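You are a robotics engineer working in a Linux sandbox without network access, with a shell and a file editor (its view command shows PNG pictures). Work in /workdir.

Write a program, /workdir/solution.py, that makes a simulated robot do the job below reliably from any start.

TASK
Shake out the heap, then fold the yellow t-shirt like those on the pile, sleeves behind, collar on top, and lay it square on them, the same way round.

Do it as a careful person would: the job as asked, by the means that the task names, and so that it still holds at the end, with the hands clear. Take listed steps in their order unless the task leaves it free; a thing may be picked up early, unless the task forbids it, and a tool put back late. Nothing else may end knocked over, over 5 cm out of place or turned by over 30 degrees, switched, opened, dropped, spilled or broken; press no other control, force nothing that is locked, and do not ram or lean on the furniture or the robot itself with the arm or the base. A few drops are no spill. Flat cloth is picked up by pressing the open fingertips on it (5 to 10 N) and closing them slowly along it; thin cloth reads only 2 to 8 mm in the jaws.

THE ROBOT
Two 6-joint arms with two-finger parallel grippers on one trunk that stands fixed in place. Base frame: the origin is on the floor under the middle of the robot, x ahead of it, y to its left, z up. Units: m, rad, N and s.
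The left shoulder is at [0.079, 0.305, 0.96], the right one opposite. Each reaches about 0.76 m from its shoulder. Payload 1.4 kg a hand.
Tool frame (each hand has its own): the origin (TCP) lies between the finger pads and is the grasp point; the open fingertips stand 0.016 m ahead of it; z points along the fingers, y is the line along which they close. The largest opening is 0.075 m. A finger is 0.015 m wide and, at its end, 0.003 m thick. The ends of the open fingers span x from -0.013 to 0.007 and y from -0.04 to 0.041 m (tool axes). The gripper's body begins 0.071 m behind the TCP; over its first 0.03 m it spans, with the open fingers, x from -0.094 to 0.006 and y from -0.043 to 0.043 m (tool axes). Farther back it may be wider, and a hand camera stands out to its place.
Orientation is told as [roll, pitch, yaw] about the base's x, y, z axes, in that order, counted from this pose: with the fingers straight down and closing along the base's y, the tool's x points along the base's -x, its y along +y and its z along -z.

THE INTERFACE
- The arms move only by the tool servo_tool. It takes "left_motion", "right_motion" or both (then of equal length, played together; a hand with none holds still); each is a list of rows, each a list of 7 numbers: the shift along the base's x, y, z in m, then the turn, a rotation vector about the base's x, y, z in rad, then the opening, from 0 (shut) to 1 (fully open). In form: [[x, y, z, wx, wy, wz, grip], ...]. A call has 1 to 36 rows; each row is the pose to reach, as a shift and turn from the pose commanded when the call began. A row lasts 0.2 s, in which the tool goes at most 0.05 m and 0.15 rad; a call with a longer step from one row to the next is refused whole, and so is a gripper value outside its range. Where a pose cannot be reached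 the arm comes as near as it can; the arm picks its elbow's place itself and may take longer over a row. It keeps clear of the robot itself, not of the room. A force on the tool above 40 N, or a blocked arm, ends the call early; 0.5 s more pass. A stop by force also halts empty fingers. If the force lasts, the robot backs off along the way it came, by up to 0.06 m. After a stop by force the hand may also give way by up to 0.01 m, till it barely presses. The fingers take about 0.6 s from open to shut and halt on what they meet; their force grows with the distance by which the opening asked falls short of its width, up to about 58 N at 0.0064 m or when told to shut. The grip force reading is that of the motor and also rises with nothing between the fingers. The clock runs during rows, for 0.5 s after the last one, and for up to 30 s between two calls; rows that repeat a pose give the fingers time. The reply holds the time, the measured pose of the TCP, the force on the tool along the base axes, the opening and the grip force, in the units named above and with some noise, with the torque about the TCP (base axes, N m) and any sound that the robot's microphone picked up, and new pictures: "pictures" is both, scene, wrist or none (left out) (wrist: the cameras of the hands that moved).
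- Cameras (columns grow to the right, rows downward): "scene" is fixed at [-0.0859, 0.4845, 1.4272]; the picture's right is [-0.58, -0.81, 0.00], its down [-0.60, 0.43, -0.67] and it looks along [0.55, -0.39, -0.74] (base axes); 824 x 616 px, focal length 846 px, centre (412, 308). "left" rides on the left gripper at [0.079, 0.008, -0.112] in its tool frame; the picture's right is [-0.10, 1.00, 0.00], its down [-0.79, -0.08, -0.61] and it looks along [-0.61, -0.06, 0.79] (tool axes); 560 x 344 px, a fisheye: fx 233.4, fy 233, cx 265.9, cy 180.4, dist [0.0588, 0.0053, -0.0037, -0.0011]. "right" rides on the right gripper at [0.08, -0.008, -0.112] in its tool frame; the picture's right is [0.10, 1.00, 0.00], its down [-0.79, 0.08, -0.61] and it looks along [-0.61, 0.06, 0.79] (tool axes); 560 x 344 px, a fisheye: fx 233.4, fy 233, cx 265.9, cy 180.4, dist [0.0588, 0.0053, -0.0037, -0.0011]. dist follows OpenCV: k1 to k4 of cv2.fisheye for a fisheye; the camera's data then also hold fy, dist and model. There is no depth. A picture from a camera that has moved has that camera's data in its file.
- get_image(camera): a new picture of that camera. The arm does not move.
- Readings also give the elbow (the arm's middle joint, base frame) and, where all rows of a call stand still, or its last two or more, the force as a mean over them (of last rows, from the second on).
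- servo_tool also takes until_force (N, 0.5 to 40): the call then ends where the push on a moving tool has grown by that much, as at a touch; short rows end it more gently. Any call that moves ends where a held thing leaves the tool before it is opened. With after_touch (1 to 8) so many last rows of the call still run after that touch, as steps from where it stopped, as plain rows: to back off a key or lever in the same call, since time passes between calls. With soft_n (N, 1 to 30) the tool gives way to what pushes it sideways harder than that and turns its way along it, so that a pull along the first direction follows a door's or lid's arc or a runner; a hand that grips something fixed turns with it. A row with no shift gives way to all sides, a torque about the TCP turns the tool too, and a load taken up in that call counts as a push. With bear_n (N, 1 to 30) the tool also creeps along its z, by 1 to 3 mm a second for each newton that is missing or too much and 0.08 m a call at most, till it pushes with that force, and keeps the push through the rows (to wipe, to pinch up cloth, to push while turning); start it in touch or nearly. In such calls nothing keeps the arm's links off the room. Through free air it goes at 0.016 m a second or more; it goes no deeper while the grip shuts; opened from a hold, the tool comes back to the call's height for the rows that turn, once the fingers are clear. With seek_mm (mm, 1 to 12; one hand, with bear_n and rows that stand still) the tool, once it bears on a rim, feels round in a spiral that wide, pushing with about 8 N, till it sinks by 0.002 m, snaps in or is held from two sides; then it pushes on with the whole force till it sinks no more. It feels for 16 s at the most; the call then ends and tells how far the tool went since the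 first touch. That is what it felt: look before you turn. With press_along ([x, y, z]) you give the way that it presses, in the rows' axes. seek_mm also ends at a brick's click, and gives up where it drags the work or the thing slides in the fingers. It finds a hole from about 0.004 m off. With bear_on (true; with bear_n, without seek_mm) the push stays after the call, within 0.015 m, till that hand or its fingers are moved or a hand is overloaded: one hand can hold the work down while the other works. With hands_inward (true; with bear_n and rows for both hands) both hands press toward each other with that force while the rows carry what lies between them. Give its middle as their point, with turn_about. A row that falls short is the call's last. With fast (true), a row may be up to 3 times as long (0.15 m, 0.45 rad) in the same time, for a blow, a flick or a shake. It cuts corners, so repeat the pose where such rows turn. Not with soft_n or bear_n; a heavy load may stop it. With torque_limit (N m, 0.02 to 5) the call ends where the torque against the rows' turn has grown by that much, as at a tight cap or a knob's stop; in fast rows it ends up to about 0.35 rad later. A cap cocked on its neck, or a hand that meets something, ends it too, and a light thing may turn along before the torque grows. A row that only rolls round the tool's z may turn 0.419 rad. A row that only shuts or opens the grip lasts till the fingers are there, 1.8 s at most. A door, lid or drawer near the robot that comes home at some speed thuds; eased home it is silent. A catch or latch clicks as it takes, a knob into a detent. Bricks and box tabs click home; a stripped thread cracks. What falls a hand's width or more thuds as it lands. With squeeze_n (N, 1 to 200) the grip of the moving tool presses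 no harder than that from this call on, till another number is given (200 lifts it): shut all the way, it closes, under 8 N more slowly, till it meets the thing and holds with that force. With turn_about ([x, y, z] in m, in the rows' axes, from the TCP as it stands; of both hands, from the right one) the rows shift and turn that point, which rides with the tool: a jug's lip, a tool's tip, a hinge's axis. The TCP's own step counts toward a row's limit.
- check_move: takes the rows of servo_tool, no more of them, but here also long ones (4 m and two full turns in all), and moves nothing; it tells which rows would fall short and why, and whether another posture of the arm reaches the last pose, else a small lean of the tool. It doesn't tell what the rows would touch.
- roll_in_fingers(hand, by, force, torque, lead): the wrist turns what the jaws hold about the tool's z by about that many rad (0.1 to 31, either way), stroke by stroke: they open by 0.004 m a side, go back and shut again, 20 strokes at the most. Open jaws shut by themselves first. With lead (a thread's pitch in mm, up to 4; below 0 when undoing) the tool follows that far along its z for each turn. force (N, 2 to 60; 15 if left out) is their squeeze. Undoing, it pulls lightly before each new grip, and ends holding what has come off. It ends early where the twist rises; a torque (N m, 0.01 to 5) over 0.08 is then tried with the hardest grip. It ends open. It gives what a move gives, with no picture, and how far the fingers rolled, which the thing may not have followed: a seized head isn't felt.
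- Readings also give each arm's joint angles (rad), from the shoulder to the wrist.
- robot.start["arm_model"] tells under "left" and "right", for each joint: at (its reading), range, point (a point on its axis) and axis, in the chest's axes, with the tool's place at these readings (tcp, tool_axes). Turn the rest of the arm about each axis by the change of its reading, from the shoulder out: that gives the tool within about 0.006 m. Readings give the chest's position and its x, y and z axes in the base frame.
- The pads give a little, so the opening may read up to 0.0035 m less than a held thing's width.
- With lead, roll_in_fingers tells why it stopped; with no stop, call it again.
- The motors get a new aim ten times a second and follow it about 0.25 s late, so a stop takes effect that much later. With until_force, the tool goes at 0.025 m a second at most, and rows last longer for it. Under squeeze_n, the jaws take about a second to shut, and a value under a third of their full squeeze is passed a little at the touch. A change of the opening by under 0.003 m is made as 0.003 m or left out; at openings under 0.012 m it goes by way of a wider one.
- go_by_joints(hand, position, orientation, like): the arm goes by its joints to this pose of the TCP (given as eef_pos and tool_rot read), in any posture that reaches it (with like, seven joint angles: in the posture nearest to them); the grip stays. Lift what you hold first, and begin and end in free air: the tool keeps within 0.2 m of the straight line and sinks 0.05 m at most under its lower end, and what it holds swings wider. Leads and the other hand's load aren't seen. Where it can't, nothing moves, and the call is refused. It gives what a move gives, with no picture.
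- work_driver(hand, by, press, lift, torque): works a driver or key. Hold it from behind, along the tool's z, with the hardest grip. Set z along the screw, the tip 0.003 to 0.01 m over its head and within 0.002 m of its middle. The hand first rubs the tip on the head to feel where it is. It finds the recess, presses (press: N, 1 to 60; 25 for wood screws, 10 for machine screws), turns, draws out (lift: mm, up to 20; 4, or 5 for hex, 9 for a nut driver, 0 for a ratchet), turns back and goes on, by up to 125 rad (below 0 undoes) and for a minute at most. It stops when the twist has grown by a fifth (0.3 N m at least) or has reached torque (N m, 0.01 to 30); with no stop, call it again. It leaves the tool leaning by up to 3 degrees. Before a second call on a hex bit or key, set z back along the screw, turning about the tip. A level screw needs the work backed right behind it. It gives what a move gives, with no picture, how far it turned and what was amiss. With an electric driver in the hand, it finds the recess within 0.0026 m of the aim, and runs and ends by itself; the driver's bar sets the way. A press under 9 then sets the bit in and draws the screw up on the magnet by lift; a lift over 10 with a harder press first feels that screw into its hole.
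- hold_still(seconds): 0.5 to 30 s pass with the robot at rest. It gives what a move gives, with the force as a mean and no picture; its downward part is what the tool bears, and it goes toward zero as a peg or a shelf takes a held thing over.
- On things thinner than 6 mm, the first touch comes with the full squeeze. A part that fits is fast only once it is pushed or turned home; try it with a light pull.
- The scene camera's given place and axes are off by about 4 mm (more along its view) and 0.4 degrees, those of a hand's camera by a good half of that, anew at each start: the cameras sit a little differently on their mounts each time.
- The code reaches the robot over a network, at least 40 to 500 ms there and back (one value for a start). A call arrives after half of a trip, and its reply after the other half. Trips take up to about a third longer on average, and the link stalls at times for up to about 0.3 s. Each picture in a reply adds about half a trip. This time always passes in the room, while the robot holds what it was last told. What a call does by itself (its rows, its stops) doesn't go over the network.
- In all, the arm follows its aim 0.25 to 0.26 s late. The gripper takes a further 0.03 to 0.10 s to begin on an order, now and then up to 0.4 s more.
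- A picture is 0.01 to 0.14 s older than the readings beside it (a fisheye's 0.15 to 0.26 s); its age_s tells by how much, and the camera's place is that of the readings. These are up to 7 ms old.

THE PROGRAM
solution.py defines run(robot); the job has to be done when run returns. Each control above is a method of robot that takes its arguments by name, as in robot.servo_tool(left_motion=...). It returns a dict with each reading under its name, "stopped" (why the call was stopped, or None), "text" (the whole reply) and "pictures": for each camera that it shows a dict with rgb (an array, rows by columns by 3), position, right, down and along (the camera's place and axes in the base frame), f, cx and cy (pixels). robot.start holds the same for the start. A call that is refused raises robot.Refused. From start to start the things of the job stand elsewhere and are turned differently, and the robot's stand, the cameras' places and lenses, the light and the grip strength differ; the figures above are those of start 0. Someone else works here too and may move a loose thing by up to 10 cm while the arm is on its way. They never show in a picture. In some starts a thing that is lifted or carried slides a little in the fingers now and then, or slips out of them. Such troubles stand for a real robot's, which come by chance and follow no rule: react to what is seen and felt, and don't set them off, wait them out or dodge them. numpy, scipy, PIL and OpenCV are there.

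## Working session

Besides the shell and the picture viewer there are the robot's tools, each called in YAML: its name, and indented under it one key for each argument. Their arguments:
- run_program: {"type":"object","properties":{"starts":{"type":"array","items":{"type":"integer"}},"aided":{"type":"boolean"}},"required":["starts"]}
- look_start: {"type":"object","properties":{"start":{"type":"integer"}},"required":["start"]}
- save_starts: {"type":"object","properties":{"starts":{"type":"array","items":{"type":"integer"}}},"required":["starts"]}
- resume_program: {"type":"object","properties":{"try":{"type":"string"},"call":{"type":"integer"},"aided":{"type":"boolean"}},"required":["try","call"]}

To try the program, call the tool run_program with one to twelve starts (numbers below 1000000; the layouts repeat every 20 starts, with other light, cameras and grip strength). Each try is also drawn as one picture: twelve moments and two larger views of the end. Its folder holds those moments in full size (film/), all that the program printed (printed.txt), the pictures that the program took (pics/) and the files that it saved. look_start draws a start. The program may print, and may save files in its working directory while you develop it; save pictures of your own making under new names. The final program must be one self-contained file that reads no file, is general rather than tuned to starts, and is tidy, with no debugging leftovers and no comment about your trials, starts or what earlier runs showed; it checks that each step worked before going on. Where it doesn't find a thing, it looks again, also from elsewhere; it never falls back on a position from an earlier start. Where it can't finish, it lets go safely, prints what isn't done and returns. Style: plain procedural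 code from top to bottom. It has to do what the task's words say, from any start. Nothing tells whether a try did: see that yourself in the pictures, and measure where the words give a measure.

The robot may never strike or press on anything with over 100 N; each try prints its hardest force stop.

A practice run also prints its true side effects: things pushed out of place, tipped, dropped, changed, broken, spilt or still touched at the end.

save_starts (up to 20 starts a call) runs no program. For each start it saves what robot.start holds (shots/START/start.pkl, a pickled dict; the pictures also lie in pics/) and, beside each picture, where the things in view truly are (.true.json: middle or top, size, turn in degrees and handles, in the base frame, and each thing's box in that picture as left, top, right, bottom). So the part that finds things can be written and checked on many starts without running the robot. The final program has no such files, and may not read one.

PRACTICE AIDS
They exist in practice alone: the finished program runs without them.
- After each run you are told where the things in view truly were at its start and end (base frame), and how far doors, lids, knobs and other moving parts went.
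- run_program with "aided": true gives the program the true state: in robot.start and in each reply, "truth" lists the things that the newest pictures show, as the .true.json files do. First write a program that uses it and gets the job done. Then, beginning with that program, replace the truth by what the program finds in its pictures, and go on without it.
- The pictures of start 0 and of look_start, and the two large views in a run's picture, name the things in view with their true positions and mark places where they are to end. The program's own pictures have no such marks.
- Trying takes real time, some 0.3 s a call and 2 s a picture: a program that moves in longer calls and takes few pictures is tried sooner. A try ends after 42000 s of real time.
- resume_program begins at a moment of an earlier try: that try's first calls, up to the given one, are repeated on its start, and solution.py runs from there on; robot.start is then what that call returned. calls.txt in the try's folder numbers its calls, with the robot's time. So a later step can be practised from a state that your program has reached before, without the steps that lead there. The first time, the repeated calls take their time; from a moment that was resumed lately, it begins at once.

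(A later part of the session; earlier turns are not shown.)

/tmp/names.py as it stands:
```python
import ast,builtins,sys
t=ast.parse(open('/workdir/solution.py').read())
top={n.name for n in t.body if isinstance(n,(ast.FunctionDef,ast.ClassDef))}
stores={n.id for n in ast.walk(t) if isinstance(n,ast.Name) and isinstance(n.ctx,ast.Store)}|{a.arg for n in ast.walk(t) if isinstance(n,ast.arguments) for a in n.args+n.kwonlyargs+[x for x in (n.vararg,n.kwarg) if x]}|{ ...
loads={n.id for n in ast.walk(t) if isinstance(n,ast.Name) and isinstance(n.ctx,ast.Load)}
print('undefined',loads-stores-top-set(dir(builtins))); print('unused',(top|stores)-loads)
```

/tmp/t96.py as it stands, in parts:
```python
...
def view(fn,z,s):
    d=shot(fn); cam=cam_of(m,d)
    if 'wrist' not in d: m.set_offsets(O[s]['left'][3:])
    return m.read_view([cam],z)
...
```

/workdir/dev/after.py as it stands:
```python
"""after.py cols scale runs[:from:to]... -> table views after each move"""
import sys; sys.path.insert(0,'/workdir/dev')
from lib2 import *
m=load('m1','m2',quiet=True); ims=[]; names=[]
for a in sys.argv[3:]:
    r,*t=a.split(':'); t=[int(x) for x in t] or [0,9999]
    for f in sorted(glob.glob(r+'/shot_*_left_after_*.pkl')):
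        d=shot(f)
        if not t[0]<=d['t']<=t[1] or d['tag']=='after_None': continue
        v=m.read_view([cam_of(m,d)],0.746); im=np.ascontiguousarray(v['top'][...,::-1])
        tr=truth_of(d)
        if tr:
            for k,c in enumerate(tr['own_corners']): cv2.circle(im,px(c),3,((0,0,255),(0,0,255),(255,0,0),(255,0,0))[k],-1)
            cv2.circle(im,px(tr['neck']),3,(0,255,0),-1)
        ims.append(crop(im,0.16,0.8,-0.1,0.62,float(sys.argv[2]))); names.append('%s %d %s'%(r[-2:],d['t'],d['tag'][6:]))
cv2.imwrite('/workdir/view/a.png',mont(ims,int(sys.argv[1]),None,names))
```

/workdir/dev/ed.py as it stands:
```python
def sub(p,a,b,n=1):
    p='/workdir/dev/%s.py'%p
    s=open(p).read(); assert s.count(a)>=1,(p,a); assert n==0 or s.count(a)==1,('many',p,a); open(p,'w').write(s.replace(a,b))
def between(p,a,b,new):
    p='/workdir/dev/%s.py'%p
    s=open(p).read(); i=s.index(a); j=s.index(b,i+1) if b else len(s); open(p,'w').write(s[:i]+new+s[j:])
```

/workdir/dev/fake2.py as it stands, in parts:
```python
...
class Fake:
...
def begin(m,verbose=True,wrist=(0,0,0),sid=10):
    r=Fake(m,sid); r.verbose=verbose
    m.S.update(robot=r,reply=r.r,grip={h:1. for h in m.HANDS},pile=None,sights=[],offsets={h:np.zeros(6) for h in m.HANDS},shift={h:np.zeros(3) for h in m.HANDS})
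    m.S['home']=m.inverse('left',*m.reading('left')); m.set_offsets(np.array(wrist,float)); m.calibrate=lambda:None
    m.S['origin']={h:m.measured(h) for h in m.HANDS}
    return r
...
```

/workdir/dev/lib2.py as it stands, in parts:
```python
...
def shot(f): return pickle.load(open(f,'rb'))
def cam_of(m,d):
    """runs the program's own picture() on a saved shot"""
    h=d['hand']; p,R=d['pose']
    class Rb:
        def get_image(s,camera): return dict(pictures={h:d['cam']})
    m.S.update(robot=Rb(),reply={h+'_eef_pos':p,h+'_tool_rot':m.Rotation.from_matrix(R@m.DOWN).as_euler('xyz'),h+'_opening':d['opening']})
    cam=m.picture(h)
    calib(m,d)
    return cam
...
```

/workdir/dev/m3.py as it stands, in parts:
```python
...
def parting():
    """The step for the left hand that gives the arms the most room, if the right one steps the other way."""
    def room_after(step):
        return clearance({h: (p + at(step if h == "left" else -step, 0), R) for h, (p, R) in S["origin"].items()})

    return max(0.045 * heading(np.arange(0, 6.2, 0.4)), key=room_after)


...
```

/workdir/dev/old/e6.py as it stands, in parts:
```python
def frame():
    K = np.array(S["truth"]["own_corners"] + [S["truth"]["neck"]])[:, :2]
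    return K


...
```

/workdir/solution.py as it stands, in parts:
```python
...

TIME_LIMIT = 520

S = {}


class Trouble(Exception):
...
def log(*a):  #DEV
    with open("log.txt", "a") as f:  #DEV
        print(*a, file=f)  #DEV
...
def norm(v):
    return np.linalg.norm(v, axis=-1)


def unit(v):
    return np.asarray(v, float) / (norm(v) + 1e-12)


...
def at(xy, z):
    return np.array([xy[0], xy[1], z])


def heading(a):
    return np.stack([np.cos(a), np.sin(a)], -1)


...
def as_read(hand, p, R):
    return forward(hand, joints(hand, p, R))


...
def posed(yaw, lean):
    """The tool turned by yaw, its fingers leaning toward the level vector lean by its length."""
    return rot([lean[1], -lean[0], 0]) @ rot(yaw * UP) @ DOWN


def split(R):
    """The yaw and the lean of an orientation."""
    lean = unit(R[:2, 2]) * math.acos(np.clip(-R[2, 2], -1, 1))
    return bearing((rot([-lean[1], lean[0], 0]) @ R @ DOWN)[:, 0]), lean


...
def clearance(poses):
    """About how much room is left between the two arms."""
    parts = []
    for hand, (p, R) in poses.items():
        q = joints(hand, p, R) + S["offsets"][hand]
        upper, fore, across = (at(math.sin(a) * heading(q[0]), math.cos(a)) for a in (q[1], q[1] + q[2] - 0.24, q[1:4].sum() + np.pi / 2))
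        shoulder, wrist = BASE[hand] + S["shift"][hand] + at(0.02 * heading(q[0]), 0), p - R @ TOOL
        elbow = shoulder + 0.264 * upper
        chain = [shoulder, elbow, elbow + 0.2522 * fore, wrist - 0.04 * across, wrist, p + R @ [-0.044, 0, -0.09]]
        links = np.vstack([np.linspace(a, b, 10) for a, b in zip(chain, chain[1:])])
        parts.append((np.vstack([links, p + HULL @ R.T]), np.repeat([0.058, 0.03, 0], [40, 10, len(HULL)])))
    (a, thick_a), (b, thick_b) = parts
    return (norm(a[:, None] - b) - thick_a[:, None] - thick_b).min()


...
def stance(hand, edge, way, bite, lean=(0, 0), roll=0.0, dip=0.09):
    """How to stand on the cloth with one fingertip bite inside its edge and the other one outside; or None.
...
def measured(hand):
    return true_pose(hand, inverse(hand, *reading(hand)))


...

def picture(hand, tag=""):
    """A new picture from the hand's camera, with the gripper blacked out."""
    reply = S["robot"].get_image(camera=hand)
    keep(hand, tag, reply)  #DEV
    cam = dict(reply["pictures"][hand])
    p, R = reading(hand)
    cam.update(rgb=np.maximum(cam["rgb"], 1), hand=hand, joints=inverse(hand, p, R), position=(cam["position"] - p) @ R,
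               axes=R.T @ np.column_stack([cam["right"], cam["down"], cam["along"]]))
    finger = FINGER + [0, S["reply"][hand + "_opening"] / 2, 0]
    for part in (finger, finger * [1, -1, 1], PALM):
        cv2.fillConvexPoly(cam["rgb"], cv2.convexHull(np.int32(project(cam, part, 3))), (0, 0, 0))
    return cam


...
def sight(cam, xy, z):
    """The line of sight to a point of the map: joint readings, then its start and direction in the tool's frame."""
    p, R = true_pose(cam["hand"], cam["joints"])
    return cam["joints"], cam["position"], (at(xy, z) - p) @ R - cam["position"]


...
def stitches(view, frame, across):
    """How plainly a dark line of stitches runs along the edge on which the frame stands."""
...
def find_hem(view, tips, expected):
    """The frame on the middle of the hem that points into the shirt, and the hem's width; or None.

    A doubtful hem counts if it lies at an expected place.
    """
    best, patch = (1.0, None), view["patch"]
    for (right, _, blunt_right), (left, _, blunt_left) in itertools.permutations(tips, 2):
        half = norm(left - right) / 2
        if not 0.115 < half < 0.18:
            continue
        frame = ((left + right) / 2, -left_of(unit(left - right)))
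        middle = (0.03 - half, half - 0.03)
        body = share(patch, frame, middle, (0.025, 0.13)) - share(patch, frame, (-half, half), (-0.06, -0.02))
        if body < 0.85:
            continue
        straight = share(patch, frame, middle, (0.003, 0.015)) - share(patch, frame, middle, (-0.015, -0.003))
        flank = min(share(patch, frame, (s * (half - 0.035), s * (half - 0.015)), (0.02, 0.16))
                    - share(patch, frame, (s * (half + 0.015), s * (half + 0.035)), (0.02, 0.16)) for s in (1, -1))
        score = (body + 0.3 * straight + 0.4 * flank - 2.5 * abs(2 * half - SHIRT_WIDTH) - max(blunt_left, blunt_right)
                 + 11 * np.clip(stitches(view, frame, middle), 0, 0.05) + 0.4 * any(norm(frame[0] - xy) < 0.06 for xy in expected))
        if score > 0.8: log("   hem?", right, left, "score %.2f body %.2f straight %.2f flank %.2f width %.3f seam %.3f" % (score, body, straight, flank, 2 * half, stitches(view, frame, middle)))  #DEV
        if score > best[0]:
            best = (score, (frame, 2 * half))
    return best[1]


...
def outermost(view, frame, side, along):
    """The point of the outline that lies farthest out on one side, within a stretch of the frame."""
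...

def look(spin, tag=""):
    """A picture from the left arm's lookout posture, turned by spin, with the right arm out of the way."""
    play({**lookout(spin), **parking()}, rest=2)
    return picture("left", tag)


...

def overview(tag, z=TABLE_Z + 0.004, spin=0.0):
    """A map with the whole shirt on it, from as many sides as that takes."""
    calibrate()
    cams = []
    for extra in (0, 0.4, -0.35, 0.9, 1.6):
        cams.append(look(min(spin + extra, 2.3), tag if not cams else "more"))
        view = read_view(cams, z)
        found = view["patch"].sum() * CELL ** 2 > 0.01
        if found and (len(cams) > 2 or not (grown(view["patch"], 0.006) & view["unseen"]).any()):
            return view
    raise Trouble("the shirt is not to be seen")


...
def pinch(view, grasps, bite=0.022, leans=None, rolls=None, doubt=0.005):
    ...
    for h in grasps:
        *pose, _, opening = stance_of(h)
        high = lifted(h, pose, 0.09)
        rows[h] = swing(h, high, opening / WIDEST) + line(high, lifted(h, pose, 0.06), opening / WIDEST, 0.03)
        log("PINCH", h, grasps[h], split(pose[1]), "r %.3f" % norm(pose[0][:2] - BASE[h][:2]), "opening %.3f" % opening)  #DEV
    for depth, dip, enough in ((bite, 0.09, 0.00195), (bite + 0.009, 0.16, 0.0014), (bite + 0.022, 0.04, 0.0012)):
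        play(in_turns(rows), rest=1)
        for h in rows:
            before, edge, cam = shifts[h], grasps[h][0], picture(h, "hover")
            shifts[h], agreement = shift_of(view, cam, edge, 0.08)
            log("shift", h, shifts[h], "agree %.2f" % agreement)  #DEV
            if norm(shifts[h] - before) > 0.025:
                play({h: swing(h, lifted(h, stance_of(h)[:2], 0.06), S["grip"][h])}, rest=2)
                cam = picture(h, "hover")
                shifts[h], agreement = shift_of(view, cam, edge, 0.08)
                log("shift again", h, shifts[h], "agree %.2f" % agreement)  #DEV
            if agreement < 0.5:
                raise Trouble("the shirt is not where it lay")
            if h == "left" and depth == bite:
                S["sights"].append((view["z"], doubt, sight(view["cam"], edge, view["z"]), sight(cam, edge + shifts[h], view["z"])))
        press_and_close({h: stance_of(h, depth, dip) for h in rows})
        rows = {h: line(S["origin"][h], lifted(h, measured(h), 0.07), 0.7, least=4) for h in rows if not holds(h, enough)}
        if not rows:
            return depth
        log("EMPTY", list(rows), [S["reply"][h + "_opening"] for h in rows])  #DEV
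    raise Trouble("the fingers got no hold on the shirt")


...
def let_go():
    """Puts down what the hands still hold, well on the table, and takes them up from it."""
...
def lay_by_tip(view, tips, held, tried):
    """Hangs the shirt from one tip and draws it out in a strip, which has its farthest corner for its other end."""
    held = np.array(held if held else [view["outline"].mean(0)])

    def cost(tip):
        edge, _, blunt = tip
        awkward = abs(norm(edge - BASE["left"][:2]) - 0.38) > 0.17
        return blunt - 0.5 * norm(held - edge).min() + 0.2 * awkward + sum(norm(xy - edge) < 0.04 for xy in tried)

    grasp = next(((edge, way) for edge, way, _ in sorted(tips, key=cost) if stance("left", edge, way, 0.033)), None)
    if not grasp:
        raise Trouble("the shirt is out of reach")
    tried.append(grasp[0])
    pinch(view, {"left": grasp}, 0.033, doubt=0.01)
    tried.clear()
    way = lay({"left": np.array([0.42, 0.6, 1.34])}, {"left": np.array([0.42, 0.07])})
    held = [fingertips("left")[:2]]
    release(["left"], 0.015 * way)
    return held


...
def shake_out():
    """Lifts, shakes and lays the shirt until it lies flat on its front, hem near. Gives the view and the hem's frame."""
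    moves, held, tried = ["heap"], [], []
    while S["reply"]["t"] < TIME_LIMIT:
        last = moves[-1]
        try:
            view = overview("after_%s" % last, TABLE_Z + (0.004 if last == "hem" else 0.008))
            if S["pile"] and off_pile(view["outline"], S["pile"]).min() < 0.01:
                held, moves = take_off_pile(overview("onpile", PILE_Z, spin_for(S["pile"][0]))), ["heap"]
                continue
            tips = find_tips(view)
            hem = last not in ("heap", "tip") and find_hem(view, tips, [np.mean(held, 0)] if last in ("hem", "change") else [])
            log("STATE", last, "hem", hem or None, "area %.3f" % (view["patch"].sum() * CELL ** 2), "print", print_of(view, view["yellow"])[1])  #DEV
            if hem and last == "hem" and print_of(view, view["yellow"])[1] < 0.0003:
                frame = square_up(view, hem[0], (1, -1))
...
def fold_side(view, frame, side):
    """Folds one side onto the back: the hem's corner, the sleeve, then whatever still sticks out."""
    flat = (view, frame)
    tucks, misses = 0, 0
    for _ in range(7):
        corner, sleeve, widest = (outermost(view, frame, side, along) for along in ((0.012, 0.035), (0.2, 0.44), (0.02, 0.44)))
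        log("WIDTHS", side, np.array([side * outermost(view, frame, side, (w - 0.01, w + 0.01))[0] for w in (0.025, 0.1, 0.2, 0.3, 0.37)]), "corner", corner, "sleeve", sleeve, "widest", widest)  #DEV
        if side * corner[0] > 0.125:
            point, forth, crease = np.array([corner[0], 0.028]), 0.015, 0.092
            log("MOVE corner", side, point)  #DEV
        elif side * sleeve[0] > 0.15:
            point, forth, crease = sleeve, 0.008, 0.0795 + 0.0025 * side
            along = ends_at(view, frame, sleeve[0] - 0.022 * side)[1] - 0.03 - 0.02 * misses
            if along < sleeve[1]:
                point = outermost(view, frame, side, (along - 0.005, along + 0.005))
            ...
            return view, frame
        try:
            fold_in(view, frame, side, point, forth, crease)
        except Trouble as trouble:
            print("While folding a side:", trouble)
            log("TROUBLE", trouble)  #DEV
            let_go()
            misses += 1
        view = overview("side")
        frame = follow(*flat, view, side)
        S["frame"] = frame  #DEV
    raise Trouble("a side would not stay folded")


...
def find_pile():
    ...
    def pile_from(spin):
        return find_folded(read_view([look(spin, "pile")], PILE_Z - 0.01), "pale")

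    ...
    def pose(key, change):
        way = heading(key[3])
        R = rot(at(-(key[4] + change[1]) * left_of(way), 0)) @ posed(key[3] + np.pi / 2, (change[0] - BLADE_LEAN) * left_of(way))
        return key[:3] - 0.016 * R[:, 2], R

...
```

View /workdir/view/a.png

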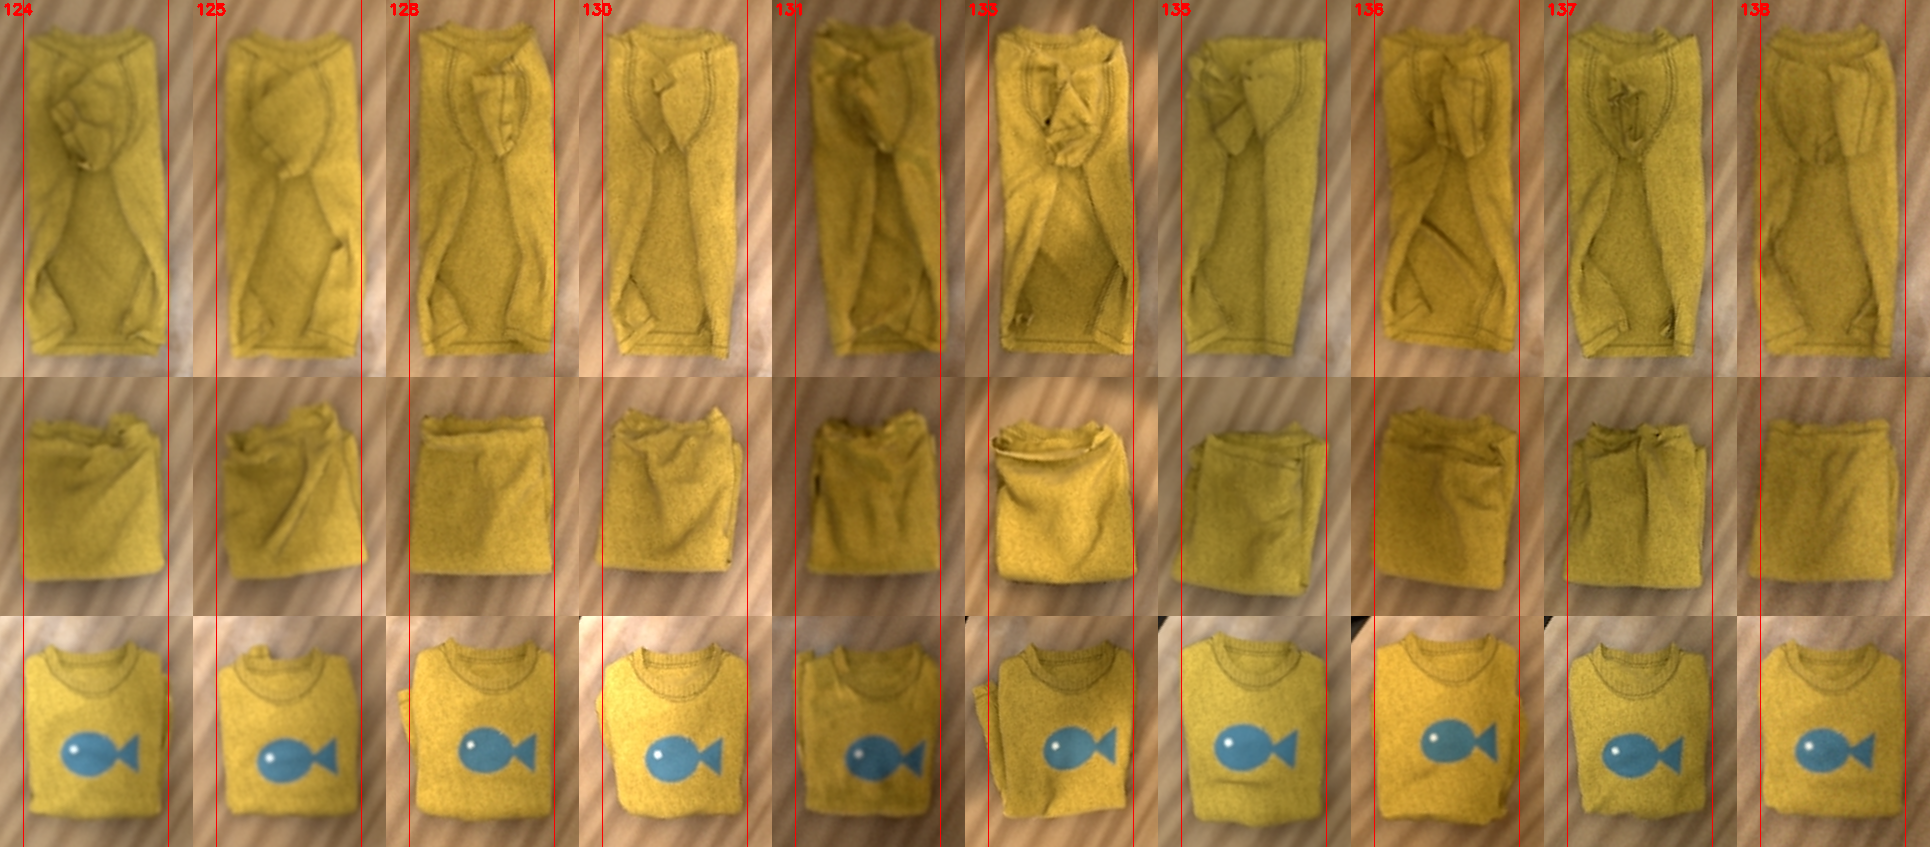

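```bash
cd /workdir; python dev/after.py 11 0.5 runs/050_start124:50:999 runs/050_start128:50:999 runs/050_start131:120:999 runs/050_start136:80:999 runs/050_start138:50:999
```

```text
(no output)
```

View /workdir/view/a.png

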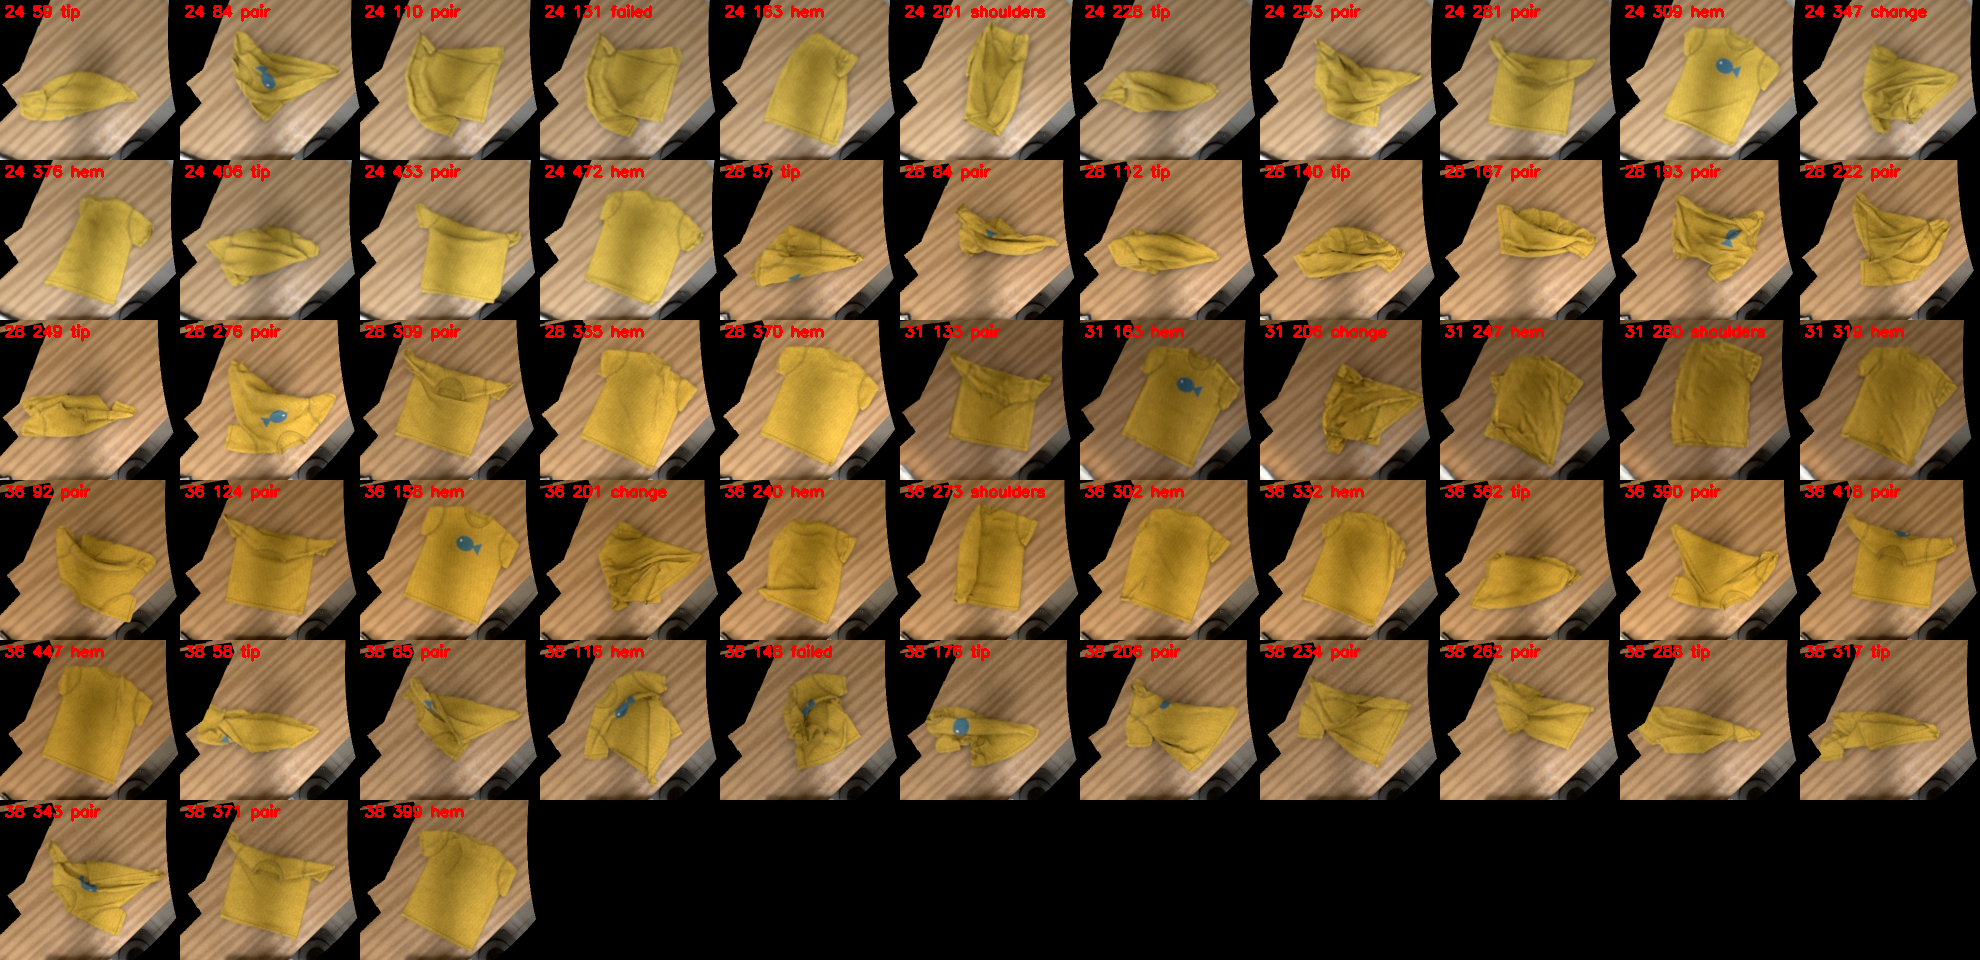

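```bash
cd /workdir; cat > dev/final_build.py <<'E'
import re,sys
s=''.join(open('/workdir/dev/%s.py'%n).read()+'\n\n' for n in ('m1','m2','m3','m4'))
s='\n'.join(l for l in s.split('\n') if not l.rstrip().endswith('#DEV'))
for a,b in (('def picture(hand, tag=""):','def picture(hand):'),('picture(h, "hover")','picture(h)'),('def look(spin, tag=""):','def look(spin):'),
            ('picture("left", tag)','picture("left")'),('look(spin, "pile")','look(spin)'),('def overview(tag, z','def overview(z'),
            (', tag if not cams else "more")',')'),('overview("after_%s" % last, ','overview('),('overview("side")','overview()'),
            ('TIME_LIMIT = 520','TIME_LIMIT = %s'%sys.argv[1])):
    assert a in s,a
    s=s.replace(a,b)
s=re.sub(r'overview\("\w+", ','overview(',s)
s=re.sub(r'\n{4,}','\n\n\n',s).rstrip()+'\n'
assert not re.search(r'\b(tag|log\(|snap|keep\(|pickle|time\.|DEV)',s.replace('np.log(','')),re.search(r'\b(tag|log\(|snap|keep\(|pickle|time\.|DEV)',s.replace('np.log(',''))
open('/workdir/solution.py','w').write(s)
E
python - <<'E'
import sys; sys.path.insert(0,'/workdir/dev')
from ed import *
sub('m1','''TIME_LIMIT = 520

S = {}
''','''# The robot's time, in seconds, after which no new round of shaking out is begun
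TIME_LIMIT = 520

# The robot, its last reply and commands, and what has been learnt about its wrist and the pile
S = {}
''')
E
python dev/final_build.py 1050; wc -l solution.py; python -m pyflakes solution.py 2>&1 | head; python /tmp/names.py; awk 'length>130' solution.py | wc -l; sed -n 1,75p solution.py; grep -n '#' solution.py
```

```text
1375 solution.py
python3.13: No module named pyflakes
undefined set()
unused {'_', 'run'}
3
"""Shakes out the yellow t-shirt, folds it and lays it on the pile.

The shirt is lifted, shaken and laid out until it lies flat on its front. Both sides are folded
onto its back and the hem onto the shoulders. It is then turned over, turned round and lifted
onto the pile.
"""
import contextlib
import itertools
import math

import cv2
import numpy as np
from scipy.ndimage import gaussian_filter1d, maximum_filter1d
from scipy.optimize import least_squares
from scipy.spatial.transform import Rotation

# The robot
HANDS = ("left", "right")
BASE = {"left": np.array([0.06, 0.3, 0.96]), "right": np.array([0.06, -0.3, 0.96])}
LOW = np.array([-2.5, -1.5, 0.06, -1.51, -1.5, -2.03])
HIGH = np.array([2.5, 2.03, 3.03, 1.51, 1.5, 2.03])
UP = np.array([0.0, 0.0, 1.0])
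DOWN = np.diag([-1.0, 1.0, -1.0])
TOOL = np.array([0.044, 0.0, 0.1663])
WIDEST = 0.075
BEAM = (np.array([-0.166, -0.435, 0.8]), np.array([0.166, 0.435, 0.86]))
SHELL = np.array([[x, side * y, z, radius] for side in (1, -1) for x, y, z, radius in (
    (0.005, 0.02, 0.01, 0.002), (0.004, 0.03, -0.043, 0.005), (-0.039, 0.018, -0.034, 0.015), (0.091, 0, -0.119, 0.01),
    (-0.004, 0.035, -0.065, 0.01), (-0.076, 0.025, -0.067, 0.023), (-0.049, 0, -0.144, 0.026))])
TIPS = np.array([[0.007, 0, 0.016], [-0.013, 0, 0.016]])
HULL = np.array([[x, y, -0.071] for x in (-0.094, 0.006) for y in (-0.055, 0, 0.055)]
                + [[x, y, -0.035] for x in (-0.045, 0.007) for y in (-0.05, 0, 0.05)]
                + [[x, y, z] for x in (0.062, 0.1) for y in (-0.022, 0.022) for z in (-0.095, -0.13)])
FINGER = np.array([[0.008, -0.001, 0.018], [0.008, 0.005, 0.018], [-0.014, -0.001, 0.018], [-0.014, 0.005, 0.018],
                   [0.008, -0.001, -0.065], [0.008, 0.03, -0.045], [0.008, 0.03, -0.065], [-0.07, -0.001, -0.05],
                   [-0.07, 0.03, -0.05]])
PALM = np.array([[x, y, z] for x in (0.008, -0.02, -0.09) for y in (-0.046, 0.046) for z in (-0.06, -0.085)])
WRIST_PLAY = np.array([0.05, 0.02, 0.035])
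LOOKOUT = np.array([-0.12, -0.04, 1.02, 1.38, -0.07, -1.88])
CLOSING = ((0.5, 0.25), (0.75, 0.5), (0.9, 0.75), (1, 1), (1, 1))
LEANS = sorted(itertools.product(np.arange(-2, 2, 0.08), repeat=2), key=np.linalg.norm)[:1400]

# The table and the shirts
TABLE_Z = 0.74
WALL = (np.array([0.7071, -0.7071]), 0.575)
PILE_Z = 0.782
SHIRT_WIDTH, SHIRT_LENGTH = 0.31, 0.425
FOLDED_WIDTH, FOLDED_LENGTH = 0.189, 0.229
PILE_EDGES = np.array([0.0925, 0.0925, 0.115, 0.108])
PRINT_OFFSET = 0.035
HEM_PLACE, TIPS_PLACE = np.array([0.276, 0.296]), np.array([0.6, 0.21])
RUNWAY = (np.array([0.245, 0.25]), np.array([0.946, -0.324]))
LAUNCH = (np.array([0.35, 0.46]), np.array([1.0, 0.0]))
BLADE_LEAN, BLADE_OFFSET = 0.56, 0.028

# The map of the table as seen from above
CELL = 0.002
CORNER = np.array([-0.25, -0.25])
GRID = np.stack(np.meshgrid(np.arange(-0.25, 0.95, CELL), np.arange(-0.25, 1.1, CELL)), -1)

# The robot's time, in seconds, after which no new round of shaking out is begun
TIME_LIMIT = 1050

# The robot, its last reply and commands, and what has been learnt about its wrist and the pile
S = {}


class Trouble(Exception):
    """A step did not work."""


# ---------------------------------------------------------------- geometry

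def rot(v):
    return cv2.Rodrigues(np.asarray(v, float))[0]
17:# The robot
43:# The table and the shirts
56:# The map of the table as seen from above
61:# The robot's time, in seconds, after which no new round of shaking out is begun
64:# The robot, its last reply and commands, and what has been learnt about its wrist and the pile
72:# ---------------------------------------------------------------- geometry
128:# ---------------------------------------------------------------- the arms
406:# ---------------------------------------------------------------- seeing
689:# ---------------------------------------------------------------- looking and handling
878:# ---------------------------------------------------------------- shaking out
1089:# ---------------------------------------------------------------- folding
1185:# ---------------------------------------------------------------- stacking
```

```bash
cd /workdir; python - <<'E'
import sys; sys.path.insert(0,'/workdir/dev')
from ed import *
between('m1','# The robot\nHANDS','# The map of the table','''# The arms: where they stand, their joints' ranges, how far the wrist may read off, and the posture for looking
HANDS = ("left", "right")
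BASE = {"left": np.array([0.06, 0.3, 0.96]), "right": np.array([0.06, -0.3, 0.96])}
BEAM = (np.array([-0.166, -0.435, 0.8]), np.array([0.166, 0.435, 0.86]))
LOW = np.array([-2.5, -1.5, 0.06, -1.51, -1.5, -2.03])
HIGH = np.array([2.5, 2.03, 3.03, 1.51, 1.5, 2.03])
WRIST_PLAY = np.array([0.05, 0.02, 0.035])
LOOKOUT = np.array([-0.12, -0.04, 1.02, 1.38, -0.07, -1.88])
UP = np.array([0.0, 0.0, 1.0])
DOWN = np.diag([-1.0, 1.0, -1.0])
LEANS = sorted(itertools.product(np.arange(-2, 2, 0.08), repeat=2), key=np.linalg.norm)[:1400]

# The gripper in its own axes: balls and points that enclose it, and the parts that its camera sees
TOOL = np.array([0.044, 0.0, 0.1663])
WIDEST = 0.075
SHELL = np.array([[x, side * y, z, radius] for side in (1, -1) for x, y, z, radius in (
    (0.005, 0.02, 0.01, 0.002), (0.004, 0.03, -0.043, 0.005), (-0.039, 0.018, -0.034, 0.015), (0.091, 0, -0.119, 0.01),
    (-0.004, 0.035, -0.065, 0.01), (-0.076, 0.025, -0.067, 0.023), (-0.049, 0, -0.144, 0.026))])
TIPS = np.array([[0.007, 0, 0.016], [-0.013, 0, 0.016]])
HULL = np.array([[x, y, -0.071] for x in (-0.094, 0.006) for y in (-0.055, 0, 0.055)]
                + [[x, y, -0.035] for x in (-0.045, 0.007) for y in (-0.05, 0, 0.05)]
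                + [[x, y, z] for x in (0.062, 0.1) for y in (-0.022, 0.022) for z in (-0.095, -0.13)])
FINGER = np.array([[0.008, -0.001, 0.018], [0.008, 0.005, 0.018], [-0.014, -0.001, 0.018], [-0.014, 0.005, 0.018],
                   [0.008, -0.001, -0.065], [0.008, 0.03, -0.045], [0.008, 0.03, -0.065], [-0.07, -0.001, -0.05],
                   [-0.07, 0.03, -0.05]])
PALM = np.array([[x, y, z] for x in (0.008, -0.02, -0.09) for y in (-0.046, 0.046) for z in (-0.06, -0.085)])

# The table and the shirts
TABLE_Z = 0.74
WALL = (np.array([0.7071, -0.7071]), 0.575)
PILE_Z = 0.782
SHIRT_WIDTH, SHIRT_LENGTH = 0.31, 0.425
FOLDED_WIDTH, FOLDED_LENGTH = 0.189, 0.229
PILE_EDGES = np.array([0.0925, 0.0925, 0.115, 0.108])
PRINT_OFFSET = 0.035

# Where the arms put the shirt down between steps, and how the fingers take it
HEM_PLACE, TIPS_PLACE = np.array([0.276, 0.296]), np.array([0.6, 0.21])
RUNWAY = (np.array([0.245, 0.25]), np.array([0.946, -0.324]))
LAUNCH = (np.array([0.35, 0.46]), np.array([1.0, 0.0]))
CLOSING = ((0.5, 0.25), (0.75, 0.5), (0.9, 0.75), (1, 1), (1, 1))
BLADE_LEAN, BLADE_OFFSET = 0.56, 0.028

''')
sub('m1','''        upper, fore, across = (at(math.sin(a) * heading(q[0]), math.cos(a)) for a in (q[1], q[1] + q[2] - 0.24, q[1:4].sum() + np.pi / 2))
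''','''        slopes = (q[1], q[1] + q[2] - 0.24, q[1:4].sum() + np.pi / 2)
        upper, fore, across = (at(math.sin(a) * heading(q[0]), math.cos(a)) for a in slopes)
''')
sub('m2','''        score = (body + 0.3 * straight + 0.4 * flank - 2.5 * abs(2 * half - SHIRT_WIDTH) - max(blunt_left, blunt_right)
                 + 11 * np.clip(stitches(view, frame, middle), 0, 0.05) + 0.4 * any(norm(frame[0] - xy) < 0.06 for xy in expected))
''','''        score = (body + 0.3 * straight + 0.4 * flank - 2.5 * abs(2 * half - SHIRT_WIDTH) - max(blunt_left, blunt_right)
                 + 11 * np.clip(stitches(view, frame, middle), 0, 0.05)
                 + 0.4 * any(norm(frame[0] - xy) < 0.06 for xy in expected))
''')
sub('m4','''        corner, sleeve, widest = (outermost(view, frame, side, along) for along in ((0.012, 0.035), (0.2, 0.44), (0.02, 0.44)))
''','''        stretches = ((0.012, 0.035), (0.2, 0.44), (0.02, 0.44))
        corner, sleeve, widest = (outermost(view, frame, side, along) for along in stretches)
''')
E
python dev/final_build.py 1050; python /tmp/names.py; awk 'length>130' solution.py | cut -c1-60
cat > /tmp/t101.py <<'E'
"""replays the pictures of a run through the final file on the fake robot"""
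import sys,time,traceback,types; sys.path.insert(0,'/workdir/dev')
from fake2 import *
np.set_printoptions(precision=3,suppress=True,linewidth=220)
def final():
    m=types.ModuleType('m'); exec(compile(open('/workdir/solution.py').read(),'solution.py','exec'),m.__dict__); return m
for run in sys.argv[1:]:
    m=final(); m2=final()
    fs=[f for f in sorted(glob.glob('runs/%s/shot_*'%run)) if not any(k in f for k in ('scene','pileclose','pinched','towing','released'))]
    pos=[0]
    def picture(hand):
        fr=sys._getframe(1); tag='hover' if fr.f_code.co_name=='pinch' else 'more' if fr.f_back.f_locals.get('cams') else ''
        i=pos[0]
        want=(lambda f:'%s_hover'%hand in f) if tag=='hover' else (lambda f:'more' in f) if tag=='more' else (lambda f:'hover' not in f and 'more' not in f)
        while i<len(fs) and not want(fs[i]):
            if tag in('hover','more') and 'hover' not in fs[i] and 'more' not in fs[i]:
                i=max(j for j in range(pos[0]) if want(fs[j]) or (tag=='more' and 'hover' not in fs[j])); return cam_of(m2,shot(fs[i]))
            i+=1
        if i>=len(fs): print('out of pictures'); raise KeyboardInterrupt
        pos[0]=i+1; return cam_of(m2,shot(fs[i]))
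    m.picture=picture
    r=Fake(m,int(run.split('start')[1])%20); r.verbose=False; c=time.process_time()
    try: m.run(r)
    except KeyboardInterrupt: pass
    print(run,'t %.0f cpu %.0f'%(r.r['t'],time.process_time()-c))
m=final(); m.shift_of=lambda *a:(np.zeros(2),1); r=begin(m,True,(0.056,-0.009,0),1)
for h,p,R in (('left',(0.293,0.115,0.789),m.posed(-0.424,(0.164,0.025))),('right',(0.546,0.005,0.848),m.posed(2.4,(0.467,-0.171)))):
    r.pose[h]=m.as_read(h,np.array(p),R); r.r[h+'_eef_pos']=list(r.pose[h][0]); r.r[h+'_tool_rot']=list(Rt.from_matrix(r.pose[h][1]@m.DOWN).as_euler('xyz')); m.S['origin'][h]=m.measured(h); m.S['grip'][h]=0.5
print(m.parting()); m.let_go(); print(m.clearance(m.S['origin'])); m.look(0)
E
python /tmp/t101.py 050_start137 050_start130 050_start135 050_start131 2>&1 | cut -c1-170 | grep -v 'near 0.0[01]'
```

```text
undefined set()
unused {'run', '_'}
                S["sights"].append((view["z"], doubt, sight(
The shirt lies folded on the pile.
050_start137 t 301 cpu 13
  t=264.3 n=5 l [0.313 0.356 0.762] y1.2 l[-0.1 -0.4] r [0.267 0.267 0.755] y1.3 l[0.2 0.5] near 0.020 
The shirt lies folded on the pile.
050_start130 t 354 cpu 15
While shaking out: the shirt is not where it lay
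  t=456.5 n=6 l [0.391 0.276 0.88 ] y1.4 l[-0.2 -0.2] r [0.345 0.141 0.879] y1.4 l[0.  0.5] near 0.020 
The shirt is on the pile, but not neatly enough.
out of pictures
050_start135 t 530 cpu 26
The shirt lies folded on the pile.
050_start131 t 406 cpu 24
[-0.033  0.03 ]
  t=2.3 n=8 l [0.253 0.132 0.902] y-0.4 l[ 0.2 -0. ] r [ 0.559 -0.018  0.967] y2.3 l[ 0.5 -0.1] near -0.006 
0.05119860207997106
  t=6.6 n=18 l [0.407 0.204 1.251] y1.7 l[ 0.8 -0.2] r [ 0.38 -0.23  0.98] y0.3 l[0. 0.] near 0.054 
```

```bash
cd /workdir; python - <<'E'
import sys; sys.path.insert(0,'/workdir/dev')
from ed import *
sub('m4','''    grasp = next(((edge, way) for edge, way, _ in sorted(tips, key=cost) if stance("left", edge, way, 0.033)), None)
''','''    handiest = min(view["outline"], key=lambda xy: abs(norm(xy - BASE["left"][:2]) - 0.38))
    options = [tip[:2] for tip in sorted(tips, key=cost)] + [(handiest, unit(view["outline"].mean(0) - handiest))]
    grasp = next((option for option in options if stance("left", *option, 0.033)), None)
''')
sub('m3','''                S["sights"].append((view["z"], doubt, sight(view["cam"], edge, view["z"]), sight(cam, edge + shifts[h], view["z"])))
''','''                z = view["z"]
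                S["sights"].append((z, doubt, sight(view["cam"], edge, z), sight(cam, edge + shifts[h], z)))
''')
E
python dev/final_build.py 1050; python /tmp/names.py; python /tmp/t101.py 050_start137 050_start133 2>&1 | cut -c1-170 | grep -v 'near 0.0[012]'; sed -n '/^def let_go/,/^def lay(/p;/^def tolerance/,$p' solution.py; mkdir -p dev/old/v051; cp dev/m[1-4].py solution.py dev/old/v051/
```

```text
undefined set()
unused {'run', '_'}
The shirt lies folded on the pile.
050_start137 t 301 cpu 16
A step failed: the fold is not neat enough
While shaking out: the shirt is not to be seen
out of pictures
050_start133 t 288 cpu 15
[-0.033  0.03 ]
  t=2.3 n=8 l [0.253 0.132 0.902] y-0.4 l[ 0.2 -0. ] r [ 0.559 -0.018  0.967] y2.3 l[ 0.5 -0.1] near -0.006 
0.05119860207997106
  t=6.6 n=18 l [0.407 0.204 1.251] y1.7 l[ 0.8 -0.2] r [ 0.38 -0.23  0.98] y0.3 l[0. 0.] near 0.054 
def let_go():
    """Puts down what the hands still hold, well on the table, and takes them up from it."""
    for _ in range(3):
        try:
            high = [h for h in HANDS if holds(h) and fingertips(h)[2] > ground(fingertips(h)[:2]) + 0.07]
            crowded = clearance(S["origin"]) < 0.03
            others = [h for h in HANDS if h not in high and (crowded or S["grip"][h] == 0 or fingertips(h)[2] < TABLE_Z + 0.09)]
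            if others:
                release(others, apart=crowded)
            if len(high) == 1:
                play(parking() if high == ["left"] else lookout(1.0))
            if high:
                middle = np.mean([measured(h)[0] for h in high], 0)
                move = at([0.44, 0.28 if "left" in high else 0.15], middle[2]) - middle
                lows = {h: at(measured(h)[0] + move, TABLE_Z + 0.05) for h in high}
                carry({h: ([measured(h)[0] + move], pose_at(h, low, turned_yaw(h, low, 0))) for h, low in lows.items()})
                release(high)
            return
        except Trouble as trouble:
            print("While letting go:", trouble)
    with contextlib.suppress(Trouble):
        play({h: [(*S["origin"][h], 0.5)] * 3 for h in HANDS})


def lay(tops, ends, height=0.042):
def tolerance():
    """The misfit from which it is better to begin again. It grows as the time for that runs out."""
    return np.interp(TIME_LIMIT - S["reply"]["t"], [100, 200, 350, 600], [3, 1.5, 1.15, 0.95])


def bring_to_launch():
    """Checks the fold from the front and turns the shirt round. Gives a view of it and its frame."""
    collar, spin = np.pi - 0.3, 0.0
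    for _ in range(4):
        view = overview(TABLE_Z + 0.015, spin)
        folded = find_folded(view, "yellow", collar + np.arange(-1, 1.01, 0.1))
        if not folded:
            raise Trouble("the folded shirt does not show its front")
        if untidiness(view, folded) > 1.3 * tolerance():
            raise Trouble("the fold is not neat enough")
        if folded[1] @ LAUNCH[1] > 0.85 and norm(local(folded[0], LAUNCH) - [0, 0.09]) < 0.08:
            return view, folded
        try:
            turn_round(view, folded)
        except Trouble as trouble:
            print("While turning the shirt round:", trouble)
            let_go()
        collar, spin = split(measured("left")[1])[0] - np.pi / 2, 0.6
    raise Trouble("the folded shirt would not turn round")


def stack():
    """Turns the folded shirt round and lays it on the pile. Gives its misfit there."""
    view, folded = bring_to_launch()
    S["pile"] = find_pile()
    lay_on_pile(view, folded)
    return misfit(overview(PILE_Z + 0.015, spin_for(S["pile"][0])), S["pile"])


def run(robot):
    S.update(robot=robot, reply=robot.start, grip={h: 1.0 for h in HANDS}, pile=None, sights=[],
             offsets={h: np.zeros(6) for h in HANDS}, shift={h: np.zeros(3) for h in HANDS})
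    S["home"] = inverse("left", *reading("left"))
    S["origin"] = {h: measured(h) for h in HANDS}
    while S["reply"]["t"] < TIME_LIMIT:
        try:
            view, frame = shake_out()
            for side in (1, -1):
                view, frame = fold_side(view, frame, side)
            turn_face_up(*fold_in_half(view, frame))
            worst = stack()
            print("The shirt lies folded on the pile." if worst < 0.95 else "The shirt is on the pile, but not neatly enough.")
            if worst < tolerance():
                return
        except (Trouble, ValueError) as trouble:
            print("A step failed:", trouble)
            let_go()
    print("The shirt is not folded and stacked.")
```

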